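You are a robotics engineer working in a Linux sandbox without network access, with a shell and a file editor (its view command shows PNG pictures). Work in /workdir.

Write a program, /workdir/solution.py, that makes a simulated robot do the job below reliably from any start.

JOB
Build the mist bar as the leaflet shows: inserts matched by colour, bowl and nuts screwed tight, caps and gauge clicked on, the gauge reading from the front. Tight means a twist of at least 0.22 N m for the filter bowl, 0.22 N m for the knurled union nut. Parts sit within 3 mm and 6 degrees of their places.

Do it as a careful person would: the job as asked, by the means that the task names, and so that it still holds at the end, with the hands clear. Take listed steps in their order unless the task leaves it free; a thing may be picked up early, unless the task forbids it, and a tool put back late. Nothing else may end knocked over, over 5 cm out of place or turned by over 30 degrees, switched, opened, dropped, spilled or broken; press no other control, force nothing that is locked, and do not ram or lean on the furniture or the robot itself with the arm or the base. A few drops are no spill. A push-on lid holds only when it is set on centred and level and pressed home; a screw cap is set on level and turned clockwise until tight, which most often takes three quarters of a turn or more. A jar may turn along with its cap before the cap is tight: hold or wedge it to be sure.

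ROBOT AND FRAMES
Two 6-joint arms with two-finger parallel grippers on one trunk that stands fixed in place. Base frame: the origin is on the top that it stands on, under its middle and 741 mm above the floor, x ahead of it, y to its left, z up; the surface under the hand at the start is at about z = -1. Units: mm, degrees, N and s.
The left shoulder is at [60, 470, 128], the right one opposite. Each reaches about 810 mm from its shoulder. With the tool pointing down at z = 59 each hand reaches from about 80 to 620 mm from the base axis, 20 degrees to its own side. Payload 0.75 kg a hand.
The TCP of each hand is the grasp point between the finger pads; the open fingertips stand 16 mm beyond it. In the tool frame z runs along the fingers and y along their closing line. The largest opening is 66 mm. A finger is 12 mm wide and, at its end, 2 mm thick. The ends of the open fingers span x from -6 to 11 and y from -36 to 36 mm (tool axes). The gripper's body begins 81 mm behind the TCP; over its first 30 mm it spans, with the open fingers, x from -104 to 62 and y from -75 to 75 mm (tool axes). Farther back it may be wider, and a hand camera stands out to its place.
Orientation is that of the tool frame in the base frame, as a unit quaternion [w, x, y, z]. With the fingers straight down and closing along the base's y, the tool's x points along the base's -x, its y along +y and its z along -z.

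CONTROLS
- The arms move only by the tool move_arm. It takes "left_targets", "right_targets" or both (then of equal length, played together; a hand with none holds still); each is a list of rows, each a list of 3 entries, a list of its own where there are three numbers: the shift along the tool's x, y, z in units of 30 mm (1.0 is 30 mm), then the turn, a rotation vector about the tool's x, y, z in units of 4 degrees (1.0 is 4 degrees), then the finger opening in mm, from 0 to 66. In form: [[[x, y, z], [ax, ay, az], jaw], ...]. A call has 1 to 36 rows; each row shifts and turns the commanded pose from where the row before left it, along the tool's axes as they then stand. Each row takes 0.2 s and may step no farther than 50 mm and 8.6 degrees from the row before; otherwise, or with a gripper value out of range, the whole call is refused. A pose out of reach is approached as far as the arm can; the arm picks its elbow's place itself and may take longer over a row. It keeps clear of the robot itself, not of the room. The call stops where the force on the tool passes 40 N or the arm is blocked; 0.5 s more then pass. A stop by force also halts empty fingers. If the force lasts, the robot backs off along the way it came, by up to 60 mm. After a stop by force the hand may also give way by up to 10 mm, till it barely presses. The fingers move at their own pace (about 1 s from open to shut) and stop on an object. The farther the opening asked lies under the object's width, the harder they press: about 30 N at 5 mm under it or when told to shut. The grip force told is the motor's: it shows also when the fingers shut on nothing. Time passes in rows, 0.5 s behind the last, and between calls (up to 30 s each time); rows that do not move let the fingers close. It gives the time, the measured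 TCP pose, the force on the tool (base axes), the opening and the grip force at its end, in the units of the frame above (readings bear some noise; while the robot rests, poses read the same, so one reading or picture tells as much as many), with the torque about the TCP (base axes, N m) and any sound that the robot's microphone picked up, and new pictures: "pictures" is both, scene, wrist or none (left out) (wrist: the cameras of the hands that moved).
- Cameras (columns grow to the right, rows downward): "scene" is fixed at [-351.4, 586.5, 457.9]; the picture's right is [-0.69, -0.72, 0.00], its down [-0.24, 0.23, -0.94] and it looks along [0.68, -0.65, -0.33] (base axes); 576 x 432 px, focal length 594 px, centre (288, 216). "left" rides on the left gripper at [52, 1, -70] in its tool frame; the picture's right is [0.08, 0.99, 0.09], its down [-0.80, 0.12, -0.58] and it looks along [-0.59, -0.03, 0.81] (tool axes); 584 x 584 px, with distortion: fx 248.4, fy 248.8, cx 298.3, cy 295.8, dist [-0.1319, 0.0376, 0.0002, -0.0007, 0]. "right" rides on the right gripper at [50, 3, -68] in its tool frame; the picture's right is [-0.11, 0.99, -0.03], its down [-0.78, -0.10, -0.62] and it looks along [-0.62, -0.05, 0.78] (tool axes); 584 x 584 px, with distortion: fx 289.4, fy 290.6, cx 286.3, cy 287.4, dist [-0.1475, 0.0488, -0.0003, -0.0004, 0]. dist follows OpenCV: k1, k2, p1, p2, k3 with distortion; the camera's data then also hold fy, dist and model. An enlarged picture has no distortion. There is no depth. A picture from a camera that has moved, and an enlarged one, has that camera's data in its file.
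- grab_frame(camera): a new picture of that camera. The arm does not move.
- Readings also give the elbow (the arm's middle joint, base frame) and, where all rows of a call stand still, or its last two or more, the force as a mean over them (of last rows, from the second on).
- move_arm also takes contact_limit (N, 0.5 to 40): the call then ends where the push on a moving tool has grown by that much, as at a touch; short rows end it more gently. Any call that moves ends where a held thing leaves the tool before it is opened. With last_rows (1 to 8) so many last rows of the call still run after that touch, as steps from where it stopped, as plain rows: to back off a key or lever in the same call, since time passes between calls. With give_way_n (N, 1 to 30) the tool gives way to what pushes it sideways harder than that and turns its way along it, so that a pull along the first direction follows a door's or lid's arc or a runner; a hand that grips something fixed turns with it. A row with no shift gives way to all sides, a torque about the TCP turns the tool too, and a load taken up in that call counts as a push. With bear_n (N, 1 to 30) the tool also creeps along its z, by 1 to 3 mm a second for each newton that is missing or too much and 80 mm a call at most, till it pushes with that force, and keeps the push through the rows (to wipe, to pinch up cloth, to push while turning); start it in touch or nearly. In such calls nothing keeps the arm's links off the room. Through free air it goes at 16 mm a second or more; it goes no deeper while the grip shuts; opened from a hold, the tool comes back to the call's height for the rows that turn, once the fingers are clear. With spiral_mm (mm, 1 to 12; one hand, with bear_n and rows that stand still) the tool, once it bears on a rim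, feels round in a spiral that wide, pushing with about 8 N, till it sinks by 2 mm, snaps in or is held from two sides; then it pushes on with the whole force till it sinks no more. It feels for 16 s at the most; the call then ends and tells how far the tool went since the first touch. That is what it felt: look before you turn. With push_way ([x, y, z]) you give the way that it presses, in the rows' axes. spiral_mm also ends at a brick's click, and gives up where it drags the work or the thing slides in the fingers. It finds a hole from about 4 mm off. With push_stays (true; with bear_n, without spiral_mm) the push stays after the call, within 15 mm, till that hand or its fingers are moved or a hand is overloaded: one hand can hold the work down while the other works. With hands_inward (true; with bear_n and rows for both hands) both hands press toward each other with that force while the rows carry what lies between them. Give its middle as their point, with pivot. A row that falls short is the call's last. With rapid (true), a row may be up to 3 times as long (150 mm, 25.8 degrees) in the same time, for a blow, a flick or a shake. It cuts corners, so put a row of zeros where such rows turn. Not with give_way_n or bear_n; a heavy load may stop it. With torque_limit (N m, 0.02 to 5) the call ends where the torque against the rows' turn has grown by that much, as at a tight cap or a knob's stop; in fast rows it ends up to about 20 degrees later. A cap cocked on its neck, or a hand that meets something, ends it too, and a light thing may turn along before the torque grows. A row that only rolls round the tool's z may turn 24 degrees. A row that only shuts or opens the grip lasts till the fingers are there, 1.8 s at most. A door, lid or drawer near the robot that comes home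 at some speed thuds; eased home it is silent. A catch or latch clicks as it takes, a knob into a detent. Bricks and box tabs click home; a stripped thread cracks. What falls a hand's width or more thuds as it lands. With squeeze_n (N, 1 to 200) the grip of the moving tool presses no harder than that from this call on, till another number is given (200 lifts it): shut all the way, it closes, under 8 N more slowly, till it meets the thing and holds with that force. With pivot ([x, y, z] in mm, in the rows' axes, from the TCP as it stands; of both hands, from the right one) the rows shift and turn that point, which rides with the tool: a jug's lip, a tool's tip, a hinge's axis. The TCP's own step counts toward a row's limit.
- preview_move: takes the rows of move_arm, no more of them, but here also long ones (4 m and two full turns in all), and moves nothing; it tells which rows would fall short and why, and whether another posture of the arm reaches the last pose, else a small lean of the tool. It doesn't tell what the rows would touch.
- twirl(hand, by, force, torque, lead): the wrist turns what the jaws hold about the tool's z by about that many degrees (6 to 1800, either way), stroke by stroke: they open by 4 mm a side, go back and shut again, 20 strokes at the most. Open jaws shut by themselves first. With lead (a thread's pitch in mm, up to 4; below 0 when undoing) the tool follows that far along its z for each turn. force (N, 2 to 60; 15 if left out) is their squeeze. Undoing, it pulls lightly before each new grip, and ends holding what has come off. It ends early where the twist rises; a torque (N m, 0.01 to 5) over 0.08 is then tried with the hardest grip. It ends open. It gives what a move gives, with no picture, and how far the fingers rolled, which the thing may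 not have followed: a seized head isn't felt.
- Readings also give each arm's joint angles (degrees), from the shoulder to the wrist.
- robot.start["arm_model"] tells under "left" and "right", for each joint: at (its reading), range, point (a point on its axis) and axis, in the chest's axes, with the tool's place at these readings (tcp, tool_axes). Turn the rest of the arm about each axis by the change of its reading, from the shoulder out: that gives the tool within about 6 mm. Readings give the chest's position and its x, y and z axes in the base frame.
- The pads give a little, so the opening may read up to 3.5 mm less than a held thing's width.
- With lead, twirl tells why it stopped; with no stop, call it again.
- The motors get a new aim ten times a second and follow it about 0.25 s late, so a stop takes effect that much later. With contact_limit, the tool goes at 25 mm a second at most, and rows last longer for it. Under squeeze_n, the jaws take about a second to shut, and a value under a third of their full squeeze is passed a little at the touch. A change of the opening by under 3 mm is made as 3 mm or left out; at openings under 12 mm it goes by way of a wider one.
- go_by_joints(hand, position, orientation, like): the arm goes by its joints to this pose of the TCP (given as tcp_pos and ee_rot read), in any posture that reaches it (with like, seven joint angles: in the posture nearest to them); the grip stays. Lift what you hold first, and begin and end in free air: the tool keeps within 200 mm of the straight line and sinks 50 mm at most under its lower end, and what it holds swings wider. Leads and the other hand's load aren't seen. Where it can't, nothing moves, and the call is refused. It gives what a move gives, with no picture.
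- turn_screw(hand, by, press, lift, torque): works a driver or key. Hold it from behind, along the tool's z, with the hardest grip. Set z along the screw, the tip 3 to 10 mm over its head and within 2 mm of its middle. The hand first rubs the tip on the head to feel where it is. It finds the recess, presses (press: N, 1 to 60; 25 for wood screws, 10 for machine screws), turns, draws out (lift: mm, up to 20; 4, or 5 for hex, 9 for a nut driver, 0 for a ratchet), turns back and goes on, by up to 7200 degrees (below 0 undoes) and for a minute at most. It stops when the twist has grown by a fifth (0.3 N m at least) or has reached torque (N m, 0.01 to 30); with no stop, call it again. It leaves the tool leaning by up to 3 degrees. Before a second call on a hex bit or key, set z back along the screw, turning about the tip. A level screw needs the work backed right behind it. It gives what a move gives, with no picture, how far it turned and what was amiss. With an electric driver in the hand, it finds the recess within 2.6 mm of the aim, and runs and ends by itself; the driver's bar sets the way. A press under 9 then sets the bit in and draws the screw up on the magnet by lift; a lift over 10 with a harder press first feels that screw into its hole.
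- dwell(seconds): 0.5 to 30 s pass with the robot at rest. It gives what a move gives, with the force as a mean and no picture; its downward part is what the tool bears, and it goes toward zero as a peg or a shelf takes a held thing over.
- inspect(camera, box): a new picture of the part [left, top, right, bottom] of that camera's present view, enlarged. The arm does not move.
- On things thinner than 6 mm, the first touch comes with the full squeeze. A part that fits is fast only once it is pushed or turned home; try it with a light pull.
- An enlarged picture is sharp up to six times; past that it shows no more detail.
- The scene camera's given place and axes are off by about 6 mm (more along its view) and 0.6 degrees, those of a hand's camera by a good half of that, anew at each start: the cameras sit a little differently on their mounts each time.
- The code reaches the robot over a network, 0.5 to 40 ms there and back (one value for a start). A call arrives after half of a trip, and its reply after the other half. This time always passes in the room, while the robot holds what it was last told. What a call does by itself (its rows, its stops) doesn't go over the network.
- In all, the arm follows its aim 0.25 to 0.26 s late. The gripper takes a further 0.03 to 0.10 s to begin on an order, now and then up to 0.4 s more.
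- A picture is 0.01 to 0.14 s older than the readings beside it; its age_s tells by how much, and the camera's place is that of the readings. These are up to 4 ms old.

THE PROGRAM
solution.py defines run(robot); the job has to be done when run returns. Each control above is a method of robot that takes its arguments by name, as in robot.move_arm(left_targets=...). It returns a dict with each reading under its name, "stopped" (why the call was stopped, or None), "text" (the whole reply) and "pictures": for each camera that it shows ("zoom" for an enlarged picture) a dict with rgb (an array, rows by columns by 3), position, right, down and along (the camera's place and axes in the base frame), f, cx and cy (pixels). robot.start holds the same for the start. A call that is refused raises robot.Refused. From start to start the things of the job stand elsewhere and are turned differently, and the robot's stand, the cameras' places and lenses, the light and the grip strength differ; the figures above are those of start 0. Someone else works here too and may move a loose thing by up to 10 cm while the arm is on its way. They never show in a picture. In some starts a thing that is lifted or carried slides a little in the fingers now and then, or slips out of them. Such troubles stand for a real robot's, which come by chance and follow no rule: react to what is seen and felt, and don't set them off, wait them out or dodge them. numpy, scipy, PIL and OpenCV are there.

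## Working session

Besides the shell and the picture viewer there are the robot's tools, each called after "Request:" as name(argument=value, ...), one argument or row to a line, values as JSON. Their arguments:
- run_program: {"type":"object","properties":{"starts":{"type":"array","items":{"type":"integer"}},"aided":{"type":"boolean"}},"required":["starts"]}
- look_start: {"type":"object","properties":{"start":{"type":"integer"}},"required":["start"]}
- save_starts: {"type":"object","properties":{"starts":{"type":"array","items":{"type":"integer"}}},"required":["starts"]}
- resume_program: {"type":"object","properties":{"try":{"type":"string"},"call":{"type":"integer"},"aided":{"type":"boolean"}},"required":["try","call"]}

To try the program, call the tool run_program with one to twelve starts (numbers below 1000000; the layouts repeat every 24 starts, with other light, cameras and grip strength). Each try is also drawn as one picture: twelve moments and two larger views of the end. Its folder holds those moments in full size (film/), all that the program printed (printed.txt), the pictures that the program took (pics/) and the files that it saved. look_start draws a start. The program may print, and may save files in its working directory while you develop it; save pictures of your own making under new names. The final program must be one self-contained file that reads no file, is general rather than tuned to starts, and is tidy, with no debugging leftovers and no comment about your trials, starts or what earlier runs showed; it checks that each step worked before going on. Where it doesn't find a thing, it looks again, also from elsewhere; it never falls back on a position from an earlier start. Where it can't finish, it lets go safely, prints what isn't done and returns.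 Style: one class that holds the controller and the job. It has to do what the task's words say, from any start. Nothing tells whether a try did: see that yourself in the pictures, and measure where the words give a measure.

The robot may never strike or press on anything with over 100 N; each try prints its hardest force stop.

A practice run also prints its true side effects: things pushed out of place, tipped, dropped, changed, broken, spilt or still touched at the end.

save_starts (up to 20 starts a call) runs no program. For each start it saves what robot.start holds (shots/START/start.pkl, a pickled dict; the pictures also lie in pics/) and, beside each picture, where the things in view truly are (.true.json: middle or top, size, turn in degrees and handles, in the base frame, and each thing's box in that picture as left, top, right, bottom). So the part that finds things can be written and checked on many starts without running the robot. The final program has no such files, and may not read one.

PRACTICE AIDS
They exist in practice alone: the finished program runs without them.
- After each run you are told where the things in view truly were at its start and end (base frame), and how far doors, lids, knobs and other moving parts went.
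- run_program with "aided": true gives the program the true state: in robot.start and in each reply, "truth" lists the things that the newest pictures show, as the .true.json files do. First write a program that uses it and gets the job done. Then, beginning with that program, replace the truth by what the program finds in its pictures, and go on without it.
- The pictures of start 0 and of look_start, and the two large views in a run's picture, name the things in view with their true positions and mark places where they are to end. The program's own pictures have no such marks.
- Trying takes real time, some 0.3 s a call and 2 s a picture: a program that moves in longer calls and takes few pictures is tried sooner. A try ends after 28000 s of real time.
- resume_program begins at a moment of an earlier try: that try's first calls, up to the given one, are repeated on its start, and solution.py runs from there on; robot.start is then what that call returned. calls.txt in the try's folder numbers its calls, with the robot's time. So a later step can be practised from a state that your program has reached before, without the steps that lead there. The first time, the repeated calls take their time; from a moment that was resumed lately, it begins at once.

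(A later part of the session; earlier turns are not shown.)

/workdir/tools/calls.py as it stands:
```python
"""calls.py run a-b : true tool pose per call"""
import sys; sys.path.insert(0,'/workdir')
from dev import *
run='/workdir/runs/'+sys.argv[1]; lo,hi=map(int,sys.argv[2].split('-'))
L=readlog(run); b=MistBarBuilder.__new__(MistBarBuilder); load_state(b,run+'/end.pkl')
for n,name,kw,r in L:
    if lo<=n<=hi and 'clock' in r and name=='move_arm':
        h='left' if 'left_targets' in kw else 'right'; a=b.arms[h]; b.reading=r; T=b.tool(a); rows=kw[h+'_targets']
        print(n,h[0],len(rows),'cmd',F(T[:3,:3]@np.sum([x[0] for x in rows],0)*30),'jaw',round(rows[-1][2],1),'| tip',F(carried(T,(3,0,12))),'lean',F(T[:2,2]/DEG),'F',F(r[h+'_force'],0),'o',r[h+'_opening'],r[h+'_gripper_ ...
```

Request:
run_program(
  starts=[25,27,38,26,28,29],
)

```text
start 25: the program ran to its end; ended at 1961 s after 1235 calls; force stops 1, the hardest at 60 N; side effects: none; picture: runs/043_start25/film.png
truly, at the start (base frame, mm): filter seal middle [488.0, -421.0, 19.0], turned 153.0 degrees; filter screen middle [627.0, -98.0, 26.0], turned 55.0 degrees; flow insert middle [438.0, 355.0, 19.0], turned -145.0 degrees; riser tube middle [522.0, 219.0, 31.0], turned 57.0 degrees; flow insert middle [427.0, 230.0, 19.0], turned 141.0 degrees; riser tube middle [227.0, 130.0, 31.0], turned -74.0 degrees; flow insert middle [432.0, 292.0, 19.0], turned 84.0 degrees; riser tube middle [534.0, 172.0, 31.0], turned -122.0 degrees; filter bowl middle [402.0, -404.0, 30.0], turned 23.0 degrees; pressure gauge middle [369.0, -162.0, 14.0], turned 69.0 degrees; knurled union nut middle [319.0, 240.0, 15.0], turned -53.0 degrees; mist cap middle [359.0, 239.0, 16.0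], turned 180.0 degrees; knurled union nut middle [334.0, 316.0, 15.0], turned 177.0 degrees; mist cap middle [385.0, 288.0, 16.0], turned 53.0 degrees; knurled union nut middle [311.0, 366.0, 15.0], turned 163.0 degrees; mist cap middle [384.0, 371.0, 16.0], turned 117.0 degrees
truly, at the end (base frame, mm): filter seal middle [417.0, -142.0, 51.0], turned -167.0 degrees; riser tube middle [411.0, 124.0, 100.0], turned 23.0 degrees; flow insert middle [413.0, 60.0, 64.0], turned 126.0 degrees; riser tube middle [413.0, 60.0, 100.0], turned 99.0 degrees; flow insert middle [411.0, 124.0, 64.0], turned 52.0 degrees; riser tube middle [414.0, -6.0, 100.0], turned -142.0 degrees; filter bowl middle [417.0, -142.0, 87.0], turned 37.0 degrees; pressure gauge middle [416.0, -71.0, 69.0], turned 92.0 degrees; knurled union nut middle [414.0, -6.0, 62.0], turned 137.0 degrees; mist cap middle [414.0, -6.0, 138.0], turned -33.0 degrees; knurled union nut middle [411.0, 125.0, 62.0], turned 128.0 degrees; mist cap middle [413.0, 60.0, 138.0], turned -130.0 degrees; knurled union nut middle [412.0, 60.0, 62.0], turned -89.0 degrees; mist cap middle [411.0, 124.0, 138.0], turned 84.0 degrees; outlet parts board middle [343.0, 300.0, 5.0], turned 85.0 degrees; filter parts board middle [460.0, -366.0, 10.0], turned 71.0 degrees
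Setback: the bowl isn't where it was seen
Setback: the fingers slid off the nut
Setback: the cap isn't where it was seen
Setback: the cap isn't where it was seen
The mist bar is built.

start 27: the program ran to its end; ended at 1669 s after 1035 calls; force stops 0; side effects: none; picture: runs/043_start27/film.png
truly, at the start (base frame, mm): filter seal middle [205.0, 285.0, 15.0], turned -132.0 degrees; filter screen middle [416.0, 227.0, 22.0], turned 12.0 degrees; flow insert middle [346.0, -413.0, 15.0], turned 35.0 degrees; riser tube middle [351.0, -81.0, 27.0], turned 106.0 degrees; flow insert middle [289.0, -304.0, 15.0], turned -118.0 degrees; riser tube middle [243.0, -147.0, 0.0], turned 20.0 degrees; flow insert middle [318.0, -359.0, 15.0], turned -82.0 degrees; riser tube middle [304.0, -562.0, 27.0], turned 3.0 degrees; filter bowl middle [307.0, 264.0, 26.0], turned -19.0 degrees; pressure gauge middle [304.0, 93.0, 10.0], turned 78.0 degrees; knurled union nut middle [401.0, -252.0, 11.0], turned -157.0 degrees; mist cap middle [345.0, -277.0, 12.0], turned -165.0 degrees; knurled union nut middle [434.0, -313.0, 11.0], turned 150.0 degrees; mist cap middle [372.0, -341.0, 12.0], turned -91.0 degrees; knurled union nut middle [447.0, -364.0, 11.0], turned 102.0 degrees; mist cap middle [387.0, -397.0, 12.0], turned -63.0 degrees
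truly, at the end (base frame, mm): filter seal middle [251.0, 40.0, 46.0], turned -150.0 degrees; filter screen middle [251.0, 40.0, 73.0], turned -28.0 degrees; riser tube middle [275.0, -92.0, 95.0], turned 106.0 degrees; riser tube middle [286.0, -155.0, 95.0], turned 61.0 degrees; riser tube middle [298.0, -218.0, 95.0], turned 61.0 degrees; filter bowl middle [251.0, 40.0, 82.0], turned -88.0 degrees; pressure gauge middle [263.0, -29.0, 64.0], turned -79.0 degrees; knurled union nut middle [275.0, -92.0, 58.0], turned -132.0 degrees; mist cap middle [286.0, -155.0, 132.0], turned -109.0 degrees; knurled union nut middle [286.0, -155.0, 58.0], turned 179.0 degrees; mist cap middle [275.0, -92.0, 132.0], turned -56.0 degrees; knurled union nut middle [298.0, -218.0, 58.0], turned 140.0 degrees; mist cap middle [298.0, -218.0, 132.0], turned -26.0 degrees; outlet parts board middle [395.0, -318.0, 2.0], turned -62.0 degrees; thumb nut middle [113.0, 682.0, 89.0], turned -80.0 degrees; filter parts board middle [253.0, 249.0, 6.0], turned -84.0 degrees
Setback: the seal slipped out of the fingers
Setback: the bowl isn't where it was seen
The mist bar is built.

start 38: the program ran to its end; ended at 1698 s after 1096 calls; force stops 0; side effects: none; picture: runs/043_start38/film.png
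truly, at the start (base frame, mm): filter seal middle [227.0, 398.0, 23.0], turned 3.0 degrees; filter screen middle [94.0, 91.0, 30.0], turned 156.0 degrees; flow insert middle [109.0, -285.0, 23.0], turned -72.0 degrees; riser tube middle [372.0, -441.0, 35.0], turned -178.0 degrees; flow insert middle [186.0, -163.0, 23.0], turned 31.0 degrees; riser tube middle [378.0, 51.0, 35.0], turned -10.0 degrees; flow insert middle [134.0, -229.0, 23.0], turned -81.0 degrees; riser tube middle [445.0, -160.0, 35.0], turned 28.0 degrees; filter bowl middle [336.0, 421.0, 28.0], turned 107.0 degrees; pressure gauge middle [248.0, 257.0, 28.0], turned 76.0 degrees; knurled union nut middle [273.0, -230.0, 19.0], turned 5.0 degrees; mist cap middle [218.0, -203.0, 20.0], turned -66.0 degrees; knurled union nut middle [239.0, -269.0, 19.0], turned -151.0 degrees; mist cap middle [191.0, -262.0, 20.0], turned 125.0 degrees; knurled union nut middle [208.0, -326.0, 19.0], turned 12.0 degrees; mist cap middle [155.0, -311.0, 20.0], turned -138.0 degrees
truly, at the end (base frame, mm): filter seal middle [277.0, 168.0, 54.0], turned -24.0 degrees; riser tube middle [267.0, -93.0, 103.0], turned -124.0 degrees; riser tube middle [272.0, 35.0, 103.0], turned -37.0 degrees; riser tube middle [270.0, -29.0, 103.0], turned 45.0 degrees; filter bowl middle [277.0, 169.0, 89.0], turned 147.0 degrees; pressure gauge middle [275.0, 99.0, 72.0], turned -92.0 degrees; knurled union nut middle [268.0, -93.0, 66.0], turned -36.0 degrees; mist cap middle [267.0, -93.0, 139.0], turned -64.0 degrees; knurled union nut middle [270.0, -29.0, 66.0], turned 159.0 degrees; mist cap middle [270.0, -29.0, 139.0], turned 132.0 degrees; knurled union nut middle [272.0, 35.0, 66.0], turned 139.0 degrees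; mist cap middle [272.0, 35.0, 139.0], turned 94.0 degrees; filter parts board middle [246.0, 342.0, 14.0], turned -119.0 degrees; outlet parts board middle [213.0, -266.0, 9.0], turned -115.0 degrees; thumb nut middle [280.0, 825.0, 98.0], turned -92.0 degrees
Setback: the insert isn't felt between the fingers
Setback: the insert isn't felt between the fingers
The mist bar is built.

start 26: the program ran to its end; ended at 1382 s after 875 calls; force stops 0; side effects: none; picture: runs/043_start26/film.png
truly, at the start (base frame, mm): filter seal middle [111.0, 304.0, 15.0], turned 55.0 degrees; filter screen middle [155.0, 65.0, 21.0], turned -98.0 degrees; flow insert middle [165.0, -351.0, 15.0], turned -159.0 degrees; riser tube middle [326.0, -366.0, 35.0], turned 80.0 degrees; flow insert middle [161.0, -238.0, 15.0], turned -90.0 degrees; riser tube middle [353.0, -437.0, 26.0], turned -68.0 degrees; flow insert middle [163.0, -295.0, 15.0], turned 166.0 degrees; riser tube middle [105.0, -130.0, 26.0], turned -48.0 degrees; pressure gauge middle [184.0, 223.0, 28.0], turned 138.0 degrees; knurled union nut middle [266.0, -224.0, 12.0], turned -18.0 degrees; mist cap middle [221.0, -235.0, 12.0], turned 73.0 degrees; knurled union nut middle [263.0, -294.0, 12.0], turned 101.0 degrees; mist cap middle [219.0, -280.0, 12.0], turned 5.0 degrees; knurled union nut middle [265.0, -354.0, 12.0], turned 49.0 degrees; mist cap middle [215.0, -364.0, 12.0], turned -83.0 degrees; outlet parts board middle [243.0, -292.0, 3.0], turned -88.0 degrees
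truly, at the end (base frame, mm): filter seal middle [266.0, 93.0, 44.0], turned 109.0 degrees; riser tube middle [255.0, -146.0, 88.0], turned 115.0 degrees; riser tube middle [258.0, -88.0, 88.0], turned -34.0 degrees; riser tube middle [260.0, -30.0, 88.0], turned -76.0 degrees; filter bowl middle [266.0, 93.0, 76.0], turned 4.0 degrees; pressure gauge middle [185.0, 221.0, 28.0], turned 138.0 degrees; knurled union nut middle [260.0, -30.0, 54.0], turned -102.0 degrees; mist cap middle [221.0, -235.0, 12.0], turned 73.0 degrees; knurled union nut middle [258.0, -88.0, 54.0], turned 69.0 degrees; mist cap middle [219.0, -280.0, 12.0], turned 4.0 degrees; knurled union nut middle [255.0, -147.0, 54.0], turned 30.0 degrees; mist cap middle [215.0, -364.0, 12.0], turned -83.0 degrees; outlet parts board middle [243.0, -292.0, 3.0], turned -88.0 degrees; leaflet middle [577.0, -129.0, 134.0], turned -95.0 degrees; filter parts board middle [150.0, 263.0, 7.0], turned -93.0 degrees
Setback: no hand can take the cap where it is
Setback: no hand can take the cap where it is
Setback: no hand can take the cap where it is
Setback: no hand can take the cap where it is

start 28: the program ran to its end; ended at 1167 s after 703 calls; force stops 4, the hardest at 60 N; side effects: the hand isn't clear of mb nut0; picture: runs/043_start28/film.png
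truly, at the start (base frame, mm): filter seal middle [295.0, 348.0, 23.0], turned 70.0 degrees; filter screen middle [403.0, 74.0, 29.0], turned 36.0 degrees; flow insert middle [205.0, -375.0, 23.0], turned 52.0 degrees; riser tube middle [172.0, 11.0, 34.0], turned 139.0 degrees; flow insert middle [188.0, -248.0, 23.0], turned -51.0 degrees; riser tube middle [155.0, 99.0, 34.0], turned 103.0 degrees; flow insert middle [196.0, -312.0, 23.0], turned 98.0 degrees; riser tube middle [429.0, -363.0, 34.0], turned -172.0 degrees; filter bowl middle [386.0, 396.0, 40.0], turned 147.0 degrees; pressure gauge middle [340.0, 146.0, 17.0], turned -14.0 degrees; knurled union nut middle [313.0, -241.0, 18.0], turned 68.0 degrees; mist cap middle [261.0, -229.0, 19.0], turned -62.0 degrees; knurled union nut middle [329.0, -294.0, 18.0], turned 60.0 degrees; mist cap middle [261.0, -302.0, 19.0], turned -4.0 degrees; knurled union nut middle [310.0, -352.0, 18.0], turned 96.0 degrees; mist cap middle [272.0, -371.0, 19.0], turned -135.0 degrees
truly, at the end (base frame, mm): filter seal middle [289.0, 130.0, 55.0], turned 32.0 degrees; filter screen middle [289.0, 130.0, 83.0], turned 31.0 degrees; riser tube middle [255.0, -72.0, 105.0], turned 72.0 degrees; riser tube middle [266.0, -6.0, 105.0], turned 102.0 degrees; flow insert middle [245.0, -137.0, 68.0], turned 112.0 degrees; riser tube middle [245.0, -137.0, 105.0], turned -127.0 degrees; filter bowl middle [289.0, 130.0, 91.0], turned -65.0 degrees; pressure gauge middle [340.0, 146.0, 17.0], turned -14.0 degrees; knurled union nut middle [256.0, -72.0, 66.0], turned 57.0 degrees; mist cap middle [260.0, -229.0, 19.0], turned -62.0 degrees; knurled union nut middle [266.0, -7.0, 66.0], turned 41.0 degrees; mist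 cap middle [260.0, -302.0, 19.0], turned -4.0 degrees; knurled union nut middle [310.0, -352.0, 18.0], turned 96.0 degrees; mist cap middle [272.0, -371.0, 19.0], turned -135.0 degrees; outlet parts board middle [286.0, -299.0, 8.0], turned -82.0 degrees; leaflet middle [607.0, -91.0, 127.0], turned -99.0 degrees
Setback: the fingers slid off the nut
Setback: the fingers slid off the nut
Setback: the fingers slid off the nut
Setback: the fingers slid off the nut

start 29: the program ran to its end; ended at 578 s after 353 calls; force stops 0; side effects: none; picture: runs/043_start29/film.png
truly, at the start (base frame, mm): filter seal middle [295.0, 360.0, 17.0], turned -42.0 degrees; filter screen middle [149.0, 5.0, 23.0], turned 124.0 degrees; flow insert middle [207.0, -371.0, 17.0], turned 96.0 degrees; riser tube middle [170.0, 117.0, 28.0], turned 51.0 degrees; flow insert middle [220.0, -264.0, 17.0], turned -30.0 degrees; riser tube middle [339.0, -40.0, 28.0], turned -179.0 degrees; flow insert middle [199.0, -308.0, 17.0], turned 25.0 degrees; riser tube middle [86.0, -224.0, 28.0], turned -96.0 degrees; filter bowl middle [336.0, 428.0, 27.0], turned -2.0 degrees; pressure gauge middle [412.0, 381.0, 22.0], turned 65.0 degrees; knurled union nut middle [301.0, -231.0, 13.0], turned -57.0 degrees; mist cap middle [255.0, -244.0, 13.0], turned 98.0 degrees; knurled union nut middle [324.0, -305.0, 13.0], turned 121.0 degrees; mist cap middle [259.0, -299.0, 13.0], turned 93.0 degrees; knurled union nut middle [312.0, -359.0, 13.0], turned -57.0 degrees; mist cap middle [252.0, -373.0, 13.0], turned -127.0 degrees
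truly, at the end (base frame, mm): filter seal middle [255.0, 179.0, 49.0], turned -34.0 degrees; filter screen middle [255.0, 179.0, 76.0], turned 150.0 degrees; flow insert middle [207.0, -371.0, 17.0], turned 96.0 degrees; riser tube middle [170.0, 117.0, 28.0], turned 51.0 degrees; flow insert middle [220.0, -264.0, 17.0], turned -30.0 degrees; riser tube middle [339.0, -40.0, 28.0], turned -179.0 degrees; flow insert middle [199.0, -308.0, 17.0], turned 25.0 degrees; riser tube middle [86.0, -224.0, 28.0], turned -96.0 degrees; filter bowl middle [423.0, 752.0, 17.0], turned 44.0 degrees; pressure gauge middle [413.0, 381.0, 22.0], turned 65.0 degrees; knurled union nut middle [301.0, -231.0, 13.0], turned -57.0 degrees; mist cap middle [255.0, -244.0, 13.0], turned 98.0 degrees; knurled union nut middle [324.0, -305.0, 13.0], turned 121.0 degrees; mist cap middle [259.0, -299.0, 13.0], turned 93.0 degrees; knurled union nut middle [312.0, -359.0, 13.0], turned -57.0 degrees; mist cap middle [252.0, -373.0, 13.0], turned -127.0 degrees
Setback: the bowl isn't where it was seen
Setback: a bowl isn't found
Setback: a bowl isn't found
Given up: a bowl isn't found. Not fitted: bowl, insert, insert, insert, riser, riser, riser, nut, nut, nut, cap, cap, cap, gauge.
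```

```bash
cd /workdir && python3 tools/sum.py 043
```

```text
== 043_start25 sea0@71 scr0@127x2 bow0@187 bow0@190 ins2@334 ins3@369 ins4@406 ris2@440 ris3@477 ris4@512 nut2@551 nut3@683 nut4@825 nut4@979 cap2@994x2 cap3@1043 cap3@1046 cap3@1059x2 cap4@1123x2 gau1@1180x2
   64 conf seal 0.71; 67 conf cap 0.59; 69 conf cap 0.64; 71 conf cap 0.51; 71 stock 16 ['bowl 405,-401,28 t93', 'cap 444,379,11 t91']; scale 1.059; 189 locate bow 0.09 d-4.4,-3.7,-4.3 r-2.5,-1.9; 
   189 SETBACK bow0 "the bowl isn't where it was seen"); 190 recovered ['seal', 'screen']; 196 stock 1 ['bowl 389,-359,29 t93']; 273 T bow0 9/0.09; 285 T bow0 9/0.08; 300 T bow0 11/0.06; 329 T bow0 4/0.43; 620 uns screw -1.5,1.1,-1.0; 678 T nut2 7/0.39; 723 fitted nut 0.35 d0.8,-0.4,-4.4 r0.1,0.4 #0; 772 uns screw -1.2,1.6,-0.6; 785 T nut3 9/0.03; 799 uns screw -1.3,1.8,-1.1; 815 T nut3 10/0.08; 820 T nut3 ; 899 T nut4 10/0.05; 923 T nut4 11/0.10; 943 T nut4 11/0.07; 957 T nut4 11/0.09; 964 T nut4 ; 975 stopped in row 29 (left hand): the force on the tool passed its limit at 60 N (the reading; 975 T nut4 ; 
   976 SETBACK nut4 'the fingers slid off the nut'); 979 recovered ['insert', 'riser']; 981 locate nut 0.38 d1.2,0.2,3.5 r0.0,0.0; 989 T nut4 ; 1039 snap; 1045 locate cap 0.12 d6.4,-1.9,-5.3 r-0.9,4.0; 
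   1045 SETBACK cap3 "the cap isn't where it was seen"); 1046 recovered ['insert', 'riser', 'nut']; 1056 conf cap 0.57; 1056 stock 1 ['cap 380,292,13 t0']; 1058 locate cap 0.01 d-1.1,-0.0,0.3 r0.0,0.0; 
   1058 SETBACK cap3 "the cap isn't where it was seen"); 1059 recovered ['insert', 'riser', 'nut']; 1065 stock 1 ['cap 326,355,15 t0']; 1119 snap; 1148 uns pass_onto -1.3,1.4,0.8; 1176 snap; 1229 snap; 1235 END 0 1696s clock 1960.7
== 043_start26 sea0@68 scr0@120 bow0@157 ins2@268 ins3@304 ins4@341 ris2@372 ris3@407 ris4@436 nut2@466 nut3@582 nut4@736 cap2@874 cap2@875 cap2@875 cap2@875 cap2@875
   63 conf cap 0.68; 65 conf cap 0.65; 68 conf cap 0.47; 68 stock 16 ['bowl 198,343,24 t90', 'cap 85,332,-1 t90']; scale 0.952; 159 locate bow 0.57 d3.9,9.5,6.4 r1.0,-10.6; 209 T bow0 10/0.04; 232 T bow0 9/0.13; 250 T bow0 8/0.05; 263 T bow0 0/0.36; 533 T nut2 10/0.09; 577 T nut2 ; 668 T nut3 11/0.11; 697 T nut3 10/0.09; 703 uns screw -1.0,-1.4,-1.3; 717 T nut3 11/0.11; 731 T nut3 15/0.39; 804 T nut4 8/0.08; 832 T nut4 11/0.06; 844 T nut4 11/0.06; 869 T nut4 1/0.41; 
   874 SETBACK cap2 'no hand can take the cap where it is'); 875 recovered ['insert', 'riser', 'nut']; 
   875 SETBACK cap2 'no hand can take the cap where it is'); 875 recovered ['insert', 'riser', 'nut']; 
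   875 SETBACK cap2 'no hand can take the cap where it is'); 875 recovered ['insert', 'riser', 'nut']; 
   875 SETBACK cap2 'no hand can take the cap where it is'); 875 recovered ['insert', 'riser', 'nut']; 
   875 SETBACK cap2 'no hand can take the cap where it is'); 875 END 4 1291s clock 1381.8
== 043_start27 sea0@67 sea0@82 scr0@132 bow0@175 bow0@178 ins2@307x2 ins3@347 ins4@375 ris2@407 ris3@442x2 ris4@499 nut2@534 nut3@626 nut4@782 cap2@880x2 cap3@922 cap4@955x2 gau1@999
   63 conf cap 0.57; 65 conf cap 0.57; 67 conf cap 0.53; 67 stock 16 ['bowl 309,268,24 t93', 'riser 249,-145,1 t92']; scale 1.040; 80 stopped in row 9 (left hand): the held thing left the tool; the commanded pose is now the ; 
   80 SETBACK sea0 'the seal slipped out of the fingers'); 82 recovered []; 88 stock 1 ['seal 207,288,15 t0']; 177 locate bow 0.05 d4.1,-9.1,3.0 r0.2,5.9; 
   177 SETBACK bow0 "the bowl isn't where it was seen"); 178 recovered ['seal', 'screen']; 192 conf bowl 0.55; 192 stock 1 ['bowl 618,452,9 t93']; 302 T bow0 0/0.47; 586 fitted nut 0.33 d1.6,-0.0,-2.7 r-0.6,-4.1 #0; 621 T nut2 6/0.37; 732 T nut3 10/0.08; 743 uns screw 1.5,1.3,2.7; 777 T nut3 30/0.40; 781 fitted nut 0.37 d1.0,0.0,-1.0 r-0.1,3.2 #0; 875 T nut4 3/0.37; 918 snap; 950 snap; 995 snap; 1028 snap; 1035 END 0 1440s clock 1668.6
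== 043_start28 sea0@65 scr0@113 bow0@164 ins2@257 ins3@287 ins4@319 ris2@352 ris3@395 ris4@426 nut2@464 nut2@563 nut3@580 nut3@660 nut3@674 nut3@692
   63 conf cap 0.67; 65 conf cap 0.65; 65 stock 16 []; scale 1.069; 91 fitted sea 0.67 d0.1,0.0,-2.1 r4.3,1.0 #0; 113 fitted sea 0.59 d-0.1,-0.5,0.1 r-4.1,-0.9 #0; 215 T bow0 10/0.08; 230 T bow0 10/0.10; 252 T bow0 0/0.36; 544 T nut2 11/0.16; 559 stopped in row 31 (right hand): the force on the tool passed its limit at 48 N (the readin; 559 T nut2 ; 
   560 SETBACK nut2 'the fingers slid off the nut'); 563 recovered ['insert', 'riser']; 575 T nut2 0/0.42; 656 stopped in row 7 (right hand): the force on the tool passed its limit at 60 N (the reading; 656 T nut3 ; 
   657 SETBACK nut3 'the fingers slid off the nut'); 660 recovered ['insert', 'riser']; 662 locate nut 0.38 d0.6,-0.0,3.3 r0.0,0.0; 670 stopped in row 32 (right hand): the force on the tool passed its limit at 55 N (the readin; 670 T nut3 ; 
   671 SETBACK nut3 'the fingers slid off the nut'); 674 recovered ['insert', 'riser']; 688 stopped in row 30 (right hand): the force on the tool passed its limit at 52 N (the readin; 688 T nut3 ; 
   689 SETBACK nut3 'the fingers slid off the nut'); 692 recovered ['insert', 'riser']; 696 fitted nut 0.40 d0.9,0.4,4.1 r0.3,0.4 #0; 702 T nut3 ; 
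   703 SETBACK nut3 'the fingers slid off the nut'); 703 END 6 964s clock 1167.1
== 043_start29 sea0@67 scr0@121 bow0@161 bow0@164 bow0@258
   63 conf cap 0.55; 65 conf cap 0.57; 67 conf cap 0.55; 67 stock 16 ['bowl 344,428,27 t93']; scale 1.076; 123 locate scr 0.40 d-0.1,0.1,-2.6 r0.0,0.0; 163 locate bow 0.01 d-0.1,2.2,-0.7 r1.9,-1.1; 
   163 SETBACK bow0 "the bowl isn't where it was seen"); 164 recovered ['seal', 'screen']; 
   258 SETBACK bow0 "a bowl isn't found"); 258 recovered ['seal', 'screen']; 
   352 SETBACK bow0 "a bowl isn't found"); 353 END 14 440s clock 577.5
== 043_start38 sea0@61 scr0@108 bow0@145 ins2@248 ins3@288 ins3@297x2 ins4@346 ins4@354 ris2@396 ris3@428 ris4@463 nut2@496 nut3@595 nut4@769 cap2@912x2 cap3@971x2 cap4@1019x2 gau1@1062
   61 stock 16 ['bowl 342,419,27 t81']; scale 1.041; 110 locate scr 0.41 d0.7,1.3,-4.4 r0.0,0.0; 213 T bow0 10/0.09; 219 uns screw 1.5,0.0,-0.0; 234 T bow0 11/0.08; 243 T bow0 0/0.32; 
   295 SETBACK ins3 "the insert isn't felt between the fingers"); 297 recovered []; 303 stock 1 ['insert 189,-167,24 t0']; 
   352 SETBACK ins4 "the insert isn't felt between the fingers"); 354 recovered []; 360 stock 1 ['insert 137,-233,23 t0']; 506 neck por 0.36 d-0.9,3.3,-0.0 r0.0,0.0; 520 uns pass_onto 0.7,2.5,-0.3; 590 T nut2 9/0.42; 594 fitted nut 0.31 d1.0,0.4,-5.8 r0.1,0.3 #0; 686 T nut3 10/0.04; 709 T nut3 9/0.10; 731 T nut3 9/0.05; 750 T nut3 9/0.13; 764 T nut3 ; 866 T nut4 11/0.06; 893 T nut4 11/0.08; 907 T nut4 11/0.33; 967 snap; 971 fitted cap 0.71 d0.4,0.5,3.0 r-0.1,-0.0 #0; 1015 snap; 1019 fitted cap 0.71 d-0.2,-0.1,3.6 r0.2,0.3 #0; 1058 snap; 1062 fitted cap 0.69 d0.1,0.2,3.1 r0.0,-0.1 #0; 1089 snap; 1096 END 0 1459s clock 1698.3
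```

```bash
cd /workdir; awk '$1>=615 && $1<=703' runs/043_start28/out.txt | grep -v "press\|locate"| cut -c1-150; python3 tools/calls.py 043_start28 640-657 | cut -c1-100;  python3 tools/calls.py 043_start28 666-671 | cut -c1-100;  python3 tools/calls.py 043_start28 699-703 | cut -c1-150
```

```text
627   fitted nut 0.43 d 0.4,-0.3,2.3 r -1.4,1.4 at 251.3,-72.2,61.0 #0 [0.43,0.43]
627   score port 0.30 d 0.1,-0.5,0.1 r 0.0,0.0 at 251.9,-71.8,-1.0 
627   score port 0.28 d 0.1,-0.5,0.2 r 0.0,0.0 at 251.9,-71.8,-1.1 
627   score port 0.30 d 0.0,-0.5,0.2 r 0.0,0.0 at 251.9,-71.8,-1.0 
627   score port 0.30 d 0.0,-0.5,0.1 r 0.0,0.0 at 251.9,-71.7,-0.9 
627   score port 0.32 d 0.0,-0.5,0.2 r 0.0,0.0 at 252.0,-71.7,-1.1 
627   score port 0.36 d 0.1,-0.6,-1.0 r 0.0,0.0 at 252.0,-71.8,0.2 
627   score port 0.41 d 0.0,-0.6,-0.0 r 0.0,0.0 at 252.0,-71.8,-0.9 
627   score port 0.42 d -0.0,-0.6,1.2 r 0.0,0.0 at 252.0,-71.7,-2.0 
627   score port 0.35 d 0.0,-0.5,0.8 r 0.0,0.0 at 251.9,-71.7,-1.7 
627   score port 0.33 d -0.0,-0.6,1.2 r 0.0,0.0 at 252.0,-71.7,-2.1 
627   score port 0.30 d -0.0,-0.6,1.1 r 0.0,0.0 at 252.0,-71.7,-1.9 
627   score port 0.30 d 0.0,-0.6,-0.1 r 0.0,0.0 at 252.0,-71.8,-0.7 
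627   score port 0.30 d -0.0,-0.6,1.0 r 0.0,0.0 at 252.0,-71.7,-1.9 
627   score port 0.29 d -0.1,-0.6,1.1 r 0.0,0.0 at 252.0,-71.7,-2.0 
627   score port 0.27 d -0.0,-0.6,0.7 r 0.0,0.0 at 252.0,-71.7,-1.6 
627   score port 0.26 d -0.0,-0.6,0.9 r 0.0,0.0 at 252.0,-71.7,-1.7 
628   strokes right 0 310,70
653   unsettled screw 0.1,1.0,1.3 0.4,-0.1,0.2 F -3,-5,1
656   ! stopped in row 7 (right hand): the force on the tool passed its limit at 60 N (the reading None
656   tighten 0/0.06 o 5.5
657 SETBACK RuntimeError('the fingers slid off the nut')
660   neck port 0.44 d 0.6,-0.0,0.7 r 0.0,0.0 at 251.2,-72.2,-1.5 
660   fitted nut 0.38 d 0.2,0.0,-0.9 r -1.6,1.3 at 250.7,-72.5,57.4 #0 [0.38,0.46]
660 recovered ['insert', 'riser']
660 STEP nut 3 875s
660   plan right 0  0s
664   fitted nut 0.43 d -0.0,0.1,-0.0 r 0.8,-0.2 at 250.2,-72.9,54.2 #0 [0.43,0.43]
664   score port 0.33 d -1.0,-0.2,0.0 r 0.0,0.0 at 252.1,-71.7,-1.5 
664   score port 0.34 d -0.9,-0.2,-0.3 r 0.0,0.0 at 252.0,-71.7,-1.3 
664   score port 0.37 d -0.9,-0.2,-0.6 r 0.0,0.0 at 252.0,-71.7,-1.0 
664   score port 0.38 d -1.0,-0.3,0.4 r 0.0,0.0 at 252.1,-71.7,-2.0 
664   score port 0.34 d -1.1,-0.2,1.2 r 0.0,0.0 at 252.1,-71.6,-2.8 
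664   score port 0.34 d -1.1,-0.3,0.5 r 0.0,0.0 at 252.2,-71.7,-2.1 
664   score port 0.32 d -1.2,-0.3,1.6 r 0.0,0.0 at 252.3,-71.6,-3.2 
664   score port 0.29 d -1.1,-0.3,0.6 r 0.0,0.0 at 252.1,-71.7,-2.2 
664   score port 0.28 d -1.0,-0.2,0.3 r 0.0,0.0 at 252.1,-71.7,-1.8 
664   score port 0.28 d -1.0,-0.2,0.4 r 0.0,0.0 at 252.1,-71.7,-2.0 
664   score port 0.27 d -1.0,-0.3,0.4 r 0.0,0.0 at 252.1,-71.7,-1.9 
664   score port 0.27 d -1.1,-0.2,0.3 r 0.0,0.0 at 252.1,-71.7,-1.8 
664   score port 0.32 d -1.0,-0.3,0.1 r 0.0,0.0 at 252.1,-71.7,-1.6 
664   score port 0.31 d -1.0,-0.2,0.1 r 0.0,0.0 at 252.1,-71.7,-1.6 
664   score port 0.31 d -1.1,-0.3,0.4 r 0.0,0.0 at 252.1,-71.7,-2.0 
664   score port 0.30 d -1.0,-0.3,0.5 r 0.0,0.0 at 252.1,-71.7,-2.0 
665   strokes right 0 290,70
670   ! stopped in row 32 (right hand): the force on the tool passed its limit at 55 N (the readin None
670   tighten 0/0.06 o 5.1
671 SETBACK RuntimeError('the fingers slid off the nut')
674   neck port 0.41 d 0.0,-0.3,-0.3 r 0.0,0.0 at 251.4,-72.3,-1.2 
674   fitted nut 0.37 d -0.4,0.2,0.7 r -1.4,1.4 at 251.1,-72.0,56.1 #0 [0.37,0.42]
674 recovered ['insert', 'riser']
674 STEP nut 3 905s
674   plan right 0  0s
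678   fitted nut 0.42 d 0.1,-0.1,-0.2 r 0.3,-0.2 at 250.1,-72.8,54.2 #0 [0.42,0.37]
678   score port 0.33 d -0.7,0.0,-0.2 r 0.0,0.0 at 252.0,-71.8,-1.0 
678   score port 0.34 d -0.7,0.1,-0.2 r 0.0,0.0 at 251.9,-71.8,-1.1 
678   score port 0.37 d -0.7,0.1,-0.3 r 0.0,0.0 at 252.0,-71.8,-0.9 
678   score port 0.38 d -0.8,0.0,0.6 r 0.0,0.0 at 252.0,-71.7,-1.8 
678   score port 0.34 d -0.9,0.1,1.2 r 0.0,0.0 at 252.0,-71.7,-2.4 
678   score port 0.34 d -0.9,0.0,0.7 r 0.0,0.0 at 252.1,-71.7,-1.9 
678   score port 0.32 d -0.9,0.0,1.0 r 0.0,0.0 at 252.1,-71.7,-2.2 
678   score port 0.30 d -0.9,0.0,0.9 r 0.0,0.0 at 252.1,-71.7,-2.2 
678   score port 0.29 d -0.9,0.1,0.5 r 0.0,0.0 at 252.0,-71.7,-1.8 
678   score port 0.29 d -0.8,0.0,0.4 r 0.0,0.0 at 252.1,-71.7,-1.6 
678   score port 0.29 d -0.8,0.1,0.6 r 0.0,0.0 at 252.0,-71.7,-1.9 
678   score port 0.29 d -0.8,0.1,0.3 r 0.0,0.0 at 252.0,-71.7,-1.6 
678   score port 0.32 d -0.8,0.1,0.2 r 0.0,0.0 at 252.0,-71.7,-1.5 
678   score port 0.31 d -0.9,0.0,0.2 r 0.0,0.0 at 252.1,-71.7,-1.4 
678   score port 0.31 d -0.8,0.0,0.3 r 0.0,0.0 at 252.0,-71.8,-1.6 
678   score port 0.31 d -0.8,0.0,0.5 r 0.0,0.0 at 252.0,-71.7,-1.7 
679   strokes right 0 290,70
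688   ! stopped in row 30 (right hand): the force on the tool passed its limit at 52 N (the readin None
688   tighten 0/0.29 o 7.4
689 SETBACK RuntimeError('the fingers slid off the nut')
692   neck port 0.41 d 0.2,0.2,-0.1 r 0.0,0.0 at 251.2,-72.4,-1.1 
692   fitted nut 0.39 d -0.4,0.1,0.3 r -1.6,1.1 at 250.9,-72.1,56.6 #0 [0.39,0.46]
692 recovered ['insert', 'riser']
692 STEP nut 3 938s
692   plan right 0  0s
696   fitted nut 0.40 d 0.9,0.4,4.1 r 0.3,0.4 at 250.2,-71.4,52.0 #0 [0.40,0.37]
696   score port 0.38 d -0.8,0.6,0.3 r 0.0,0.0 at 252.0,-71.8,-1.4 
696   score port 0.39 d -0.6,0.7,-0.5 r 0.0,0.0 at 251.9,-71.7,-0.6 
696   score port 0.39 d -0.7,0.7,-0.1 r 0.0,0.0 at 251.9,-71.7,-1.1 
696   score port 0.38 d -0.9,0.7,0.9 r 0.0,0.0 at 252.1,-71.7,-2.1 
696   score port 0.39 d -0.8,0.7,-0.3 r 0.0,0.0 at 252.0,-71.7,-0.8 
696   score port 0.39 d -0.8,0.7,0.4 r 0.0,0.0 at 252.0,-71.8,-1.5 
696   score port 0.37 d -0.8,0.7,0.8 r 0.0,0.0 at 252.0,-71.8,-2.0 
696   score port 0.35 d -0.9,0.6,0.7 r 0.0,0.0 at 252.0,-71.8,-1.8 
696   score port 0.35 d -0.9,0.6,0.8 r 0.0,0.0 at 252.0,-71.8,-1.9 
696   score port 0.35 d -0.8,0.7,0.6 r 0.0,0.0 at 252.0,-71.7,-1.8 
696   score port 0.35 d -0.8,0.7,0.5 r 0.0,0.0 at 251.9,-71.7,-1.6 
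696   score port 0.33 d -0.8,0.7,0.2 r 0.0,0.0 at 252.0,-71.8,-1.4 
696   score port 0.37 d -0.7,0.7,-0.3 r 0.0,0.0 at 251.9,-71.7,-0.9 
696   score port 0.36 d -0.8,0.7,0.7 r 0.0,0.0 at 252.0,-71.8,-1.9 
696   score port 0.35 d -0.8,0.7,0.8 r 0.0,0.0 at 252.0,-71.7,-1.9 
696   score port 0.34 d -0.8,0.7,0.3 r 0.0,0.0 at 252.0,-71.7,-1.5 
697   strokes right 0 290,70
702   ! stopped in row 26 (right hand): the torque grew by the amount asked; the commanded pose is None
702   tighten 0/0.29 o 9.0
703 SETBACK RuntimeError('the fingers slid off the nut')
703 END 6 964s clock 1167.1
640 r 1 cmd 0.0,0.0,0.0 jaw 0.0 | tip 250.8,-72.8,71.1 lean -0.1,-0.0 F -0,-1,0 o 33.1 29.1  
641 r 36 cmd -10.6,-11.9,-1.4 jaw 0.0 | tip 253.7,-72.9,69.5 lean 0.1,-0.2 F 3,6,-0 o 33.1 28.4  
642 r 3 cmd 0.0,0.0,0.0 jaw 40.9 | tip 253.0,-72.5,69.9 lean -0.1,0.1 F 4,10,-1 o 41.3 0.1  
643 r 36 cmd 14.8,-10.7,0.2 jaw 40.9 | tip 251.5,-72.6,69.6 lean 0.1,0.0 F 4,9,-1 o 41.3 0.1  
644 r 1 cmd -1.0,3.2,-7.0 jaw 40.9 | tip 251.3,-72.4,69.6 lean 0.0,0.1 F -2,-3,-2 o 41.3 0.0  
645 r 1 cmd 0.0,0.0,0.0 jaw 0.0 | tip 251.3,-72.4,69.6 lean 0.0,0.1 F -2,-6,-0 o 33.1 28.9  
646 r 36 cmd 9.3,-0.8,-5.4 jaw 0.0 | tip 252.4,-70.6,69.1 lean 0.0,-0.0 F -2,-4,0 o 32.8 29.4  
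647 r 34 cmd -5.2,-5.8,11.0 jaw 0.0 | tip 253.2,-72.6,68.5 lean -0.1,-0.1 F 4,8,-4 o 32.8 28.7  
648 r 3 cmd 0.0,0.0,0.0 jaw 40.9 | tip 253.1,-72.3,70.4 lean -0.1,0.3 F 3,5,-2 o 40.6 0.1  
649 r 36 cmd 14.0,-11.0,0.7 jaw 40.9 | tip 252.0,-72.5,70.4 lean 0.2,0.1 F 4,10,0 o 40.6 0.1  
650 r 1 cmd -4.3,-0.2,-16.3 jaw 40.9 | tip 250.6,-72.8,68.9 lean -0.0,0.2 F 0,-0,3 o 40.6 0.0  
651 r 1 cmd 2.2,3.5,4.1 jaw 40.9 | tip 249.9,-72.6,68.9 lean -0.1,0.0 F -4,-9,-1 o 40.6 0.0  
652 r 1 cmd 2.1,0.2,-0.2 jaw 40.9 | tip 250.8,-71.3,69.8 lean 0.0,0.3 F -4,-10,-1 o 40.6 0.0  
653 r 1 cmd 0.1,-1.5,-1.4 jaw 40.9 | tip 251.1,-70.9,69.7 lean 0.1,0.4 F -3,-5,1 o 40.6 0.0  
654 r 1 cmd 0.0,0.0,0.0 jaw 0.0 | tip 251.8,-72.2,68.7 lean 0.1,0.0 F -2,-6,2 o 32.4 28.8  
655 r 36 cmd 10.6,-0.4,-0.1 jaw 0.0 | tip 251.9,-55.9,69.7 lean 0.7,2.6 F 10,27,1 o 25.7 28.0  
656 r 34 cmd 6.4,-4.8,10.9 jaw 0.0 | tip 260.3,-50.3,73.8 lean 1.5,4.2 F -1,-6,0 o 5.5 28.6  stopped
657 r 3 cmd 0.0,0.0,0.0 jaw 40.9 | tip 259.2,-49.8,73.9 lean 1.5,4.2 F 2,1,-1 o 40.6 0.0  
666 r 26 cmd 2.9,-4.2,-3.9 jaw 40.9 | tip 250.1,-71.6,163.5 lean 0.2,0.0 F 5,12,2 o 40.6 0.0  
667 r 8 cmd -2.4,0.7,-87.2 jaw 40.9 | tip 250.2,-71.6,94.5 lean 0.2,0.2 F 0,2,5 o 40.6 0.1  
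668 r 7 cmd -1.0,-0.3,-25.6 jaw 40.9 | tip 250.3,-72.1,68.5 lean 0.3,0.2 F 1,2,4 o 40.6 0.2  
669 r 1 cmd 0.0,0.0,0.0 jaw 0.0 | tip 250.4,-72.1,68.3 lean 0.0,0.3 F -1,2,6 o 33.1 29.7  
670 r 36 cmd 11.4,-3.1,3.2 jaw 0.0 | tip 252.9,-47.3,69.7 lean 1.0,4.4 F 4,4,0 o 5.1 28.8  stopped i
671 r 3 cmd 0.0,0.0,0.0 jaw 40.9 | tip 251.9,-49.3,69.5 lean 1.0,3.8 F 0,0,0 o 41.3 0.0  
699 r 8 cmd -2.7,0.8,-85.7 jaw 40.9 | tip 250.2,-71.6,94.1 lean 0.1,0.0 F 1,3,5 o 41.0 0.0  
700 r 7 cmd -1.2,-0.5,-24.6 jaw 40.9 | tip 250.3,-72.0,69.3 lean -0.1,0.1 F 0,2,5 o 41.0 0.0  
701 r 1 cmd 0.0,0.0,0.0 jaw 0.0 | tip 250.4,-72.1,68.8 lean -0.1,0.1 F 1,3,8 o 33.1 28.6  
702 r 36 cmd 10.8,0.7,3.5 jaw 0.0 | tip 244.3,-50.4,72.7 lean 0.1,3.7 F 2,0,-1 o 9.0 29.5  stopped in row 26 (right hand): the torque grew by the amou
703 r 3 cmd 0.0,0.0,0.0 jaw 40.9 | tip 244.3,-50.8,72.6 lean 0.0,3.6 F -1,-2,-1 o 41.0 0.1  
```

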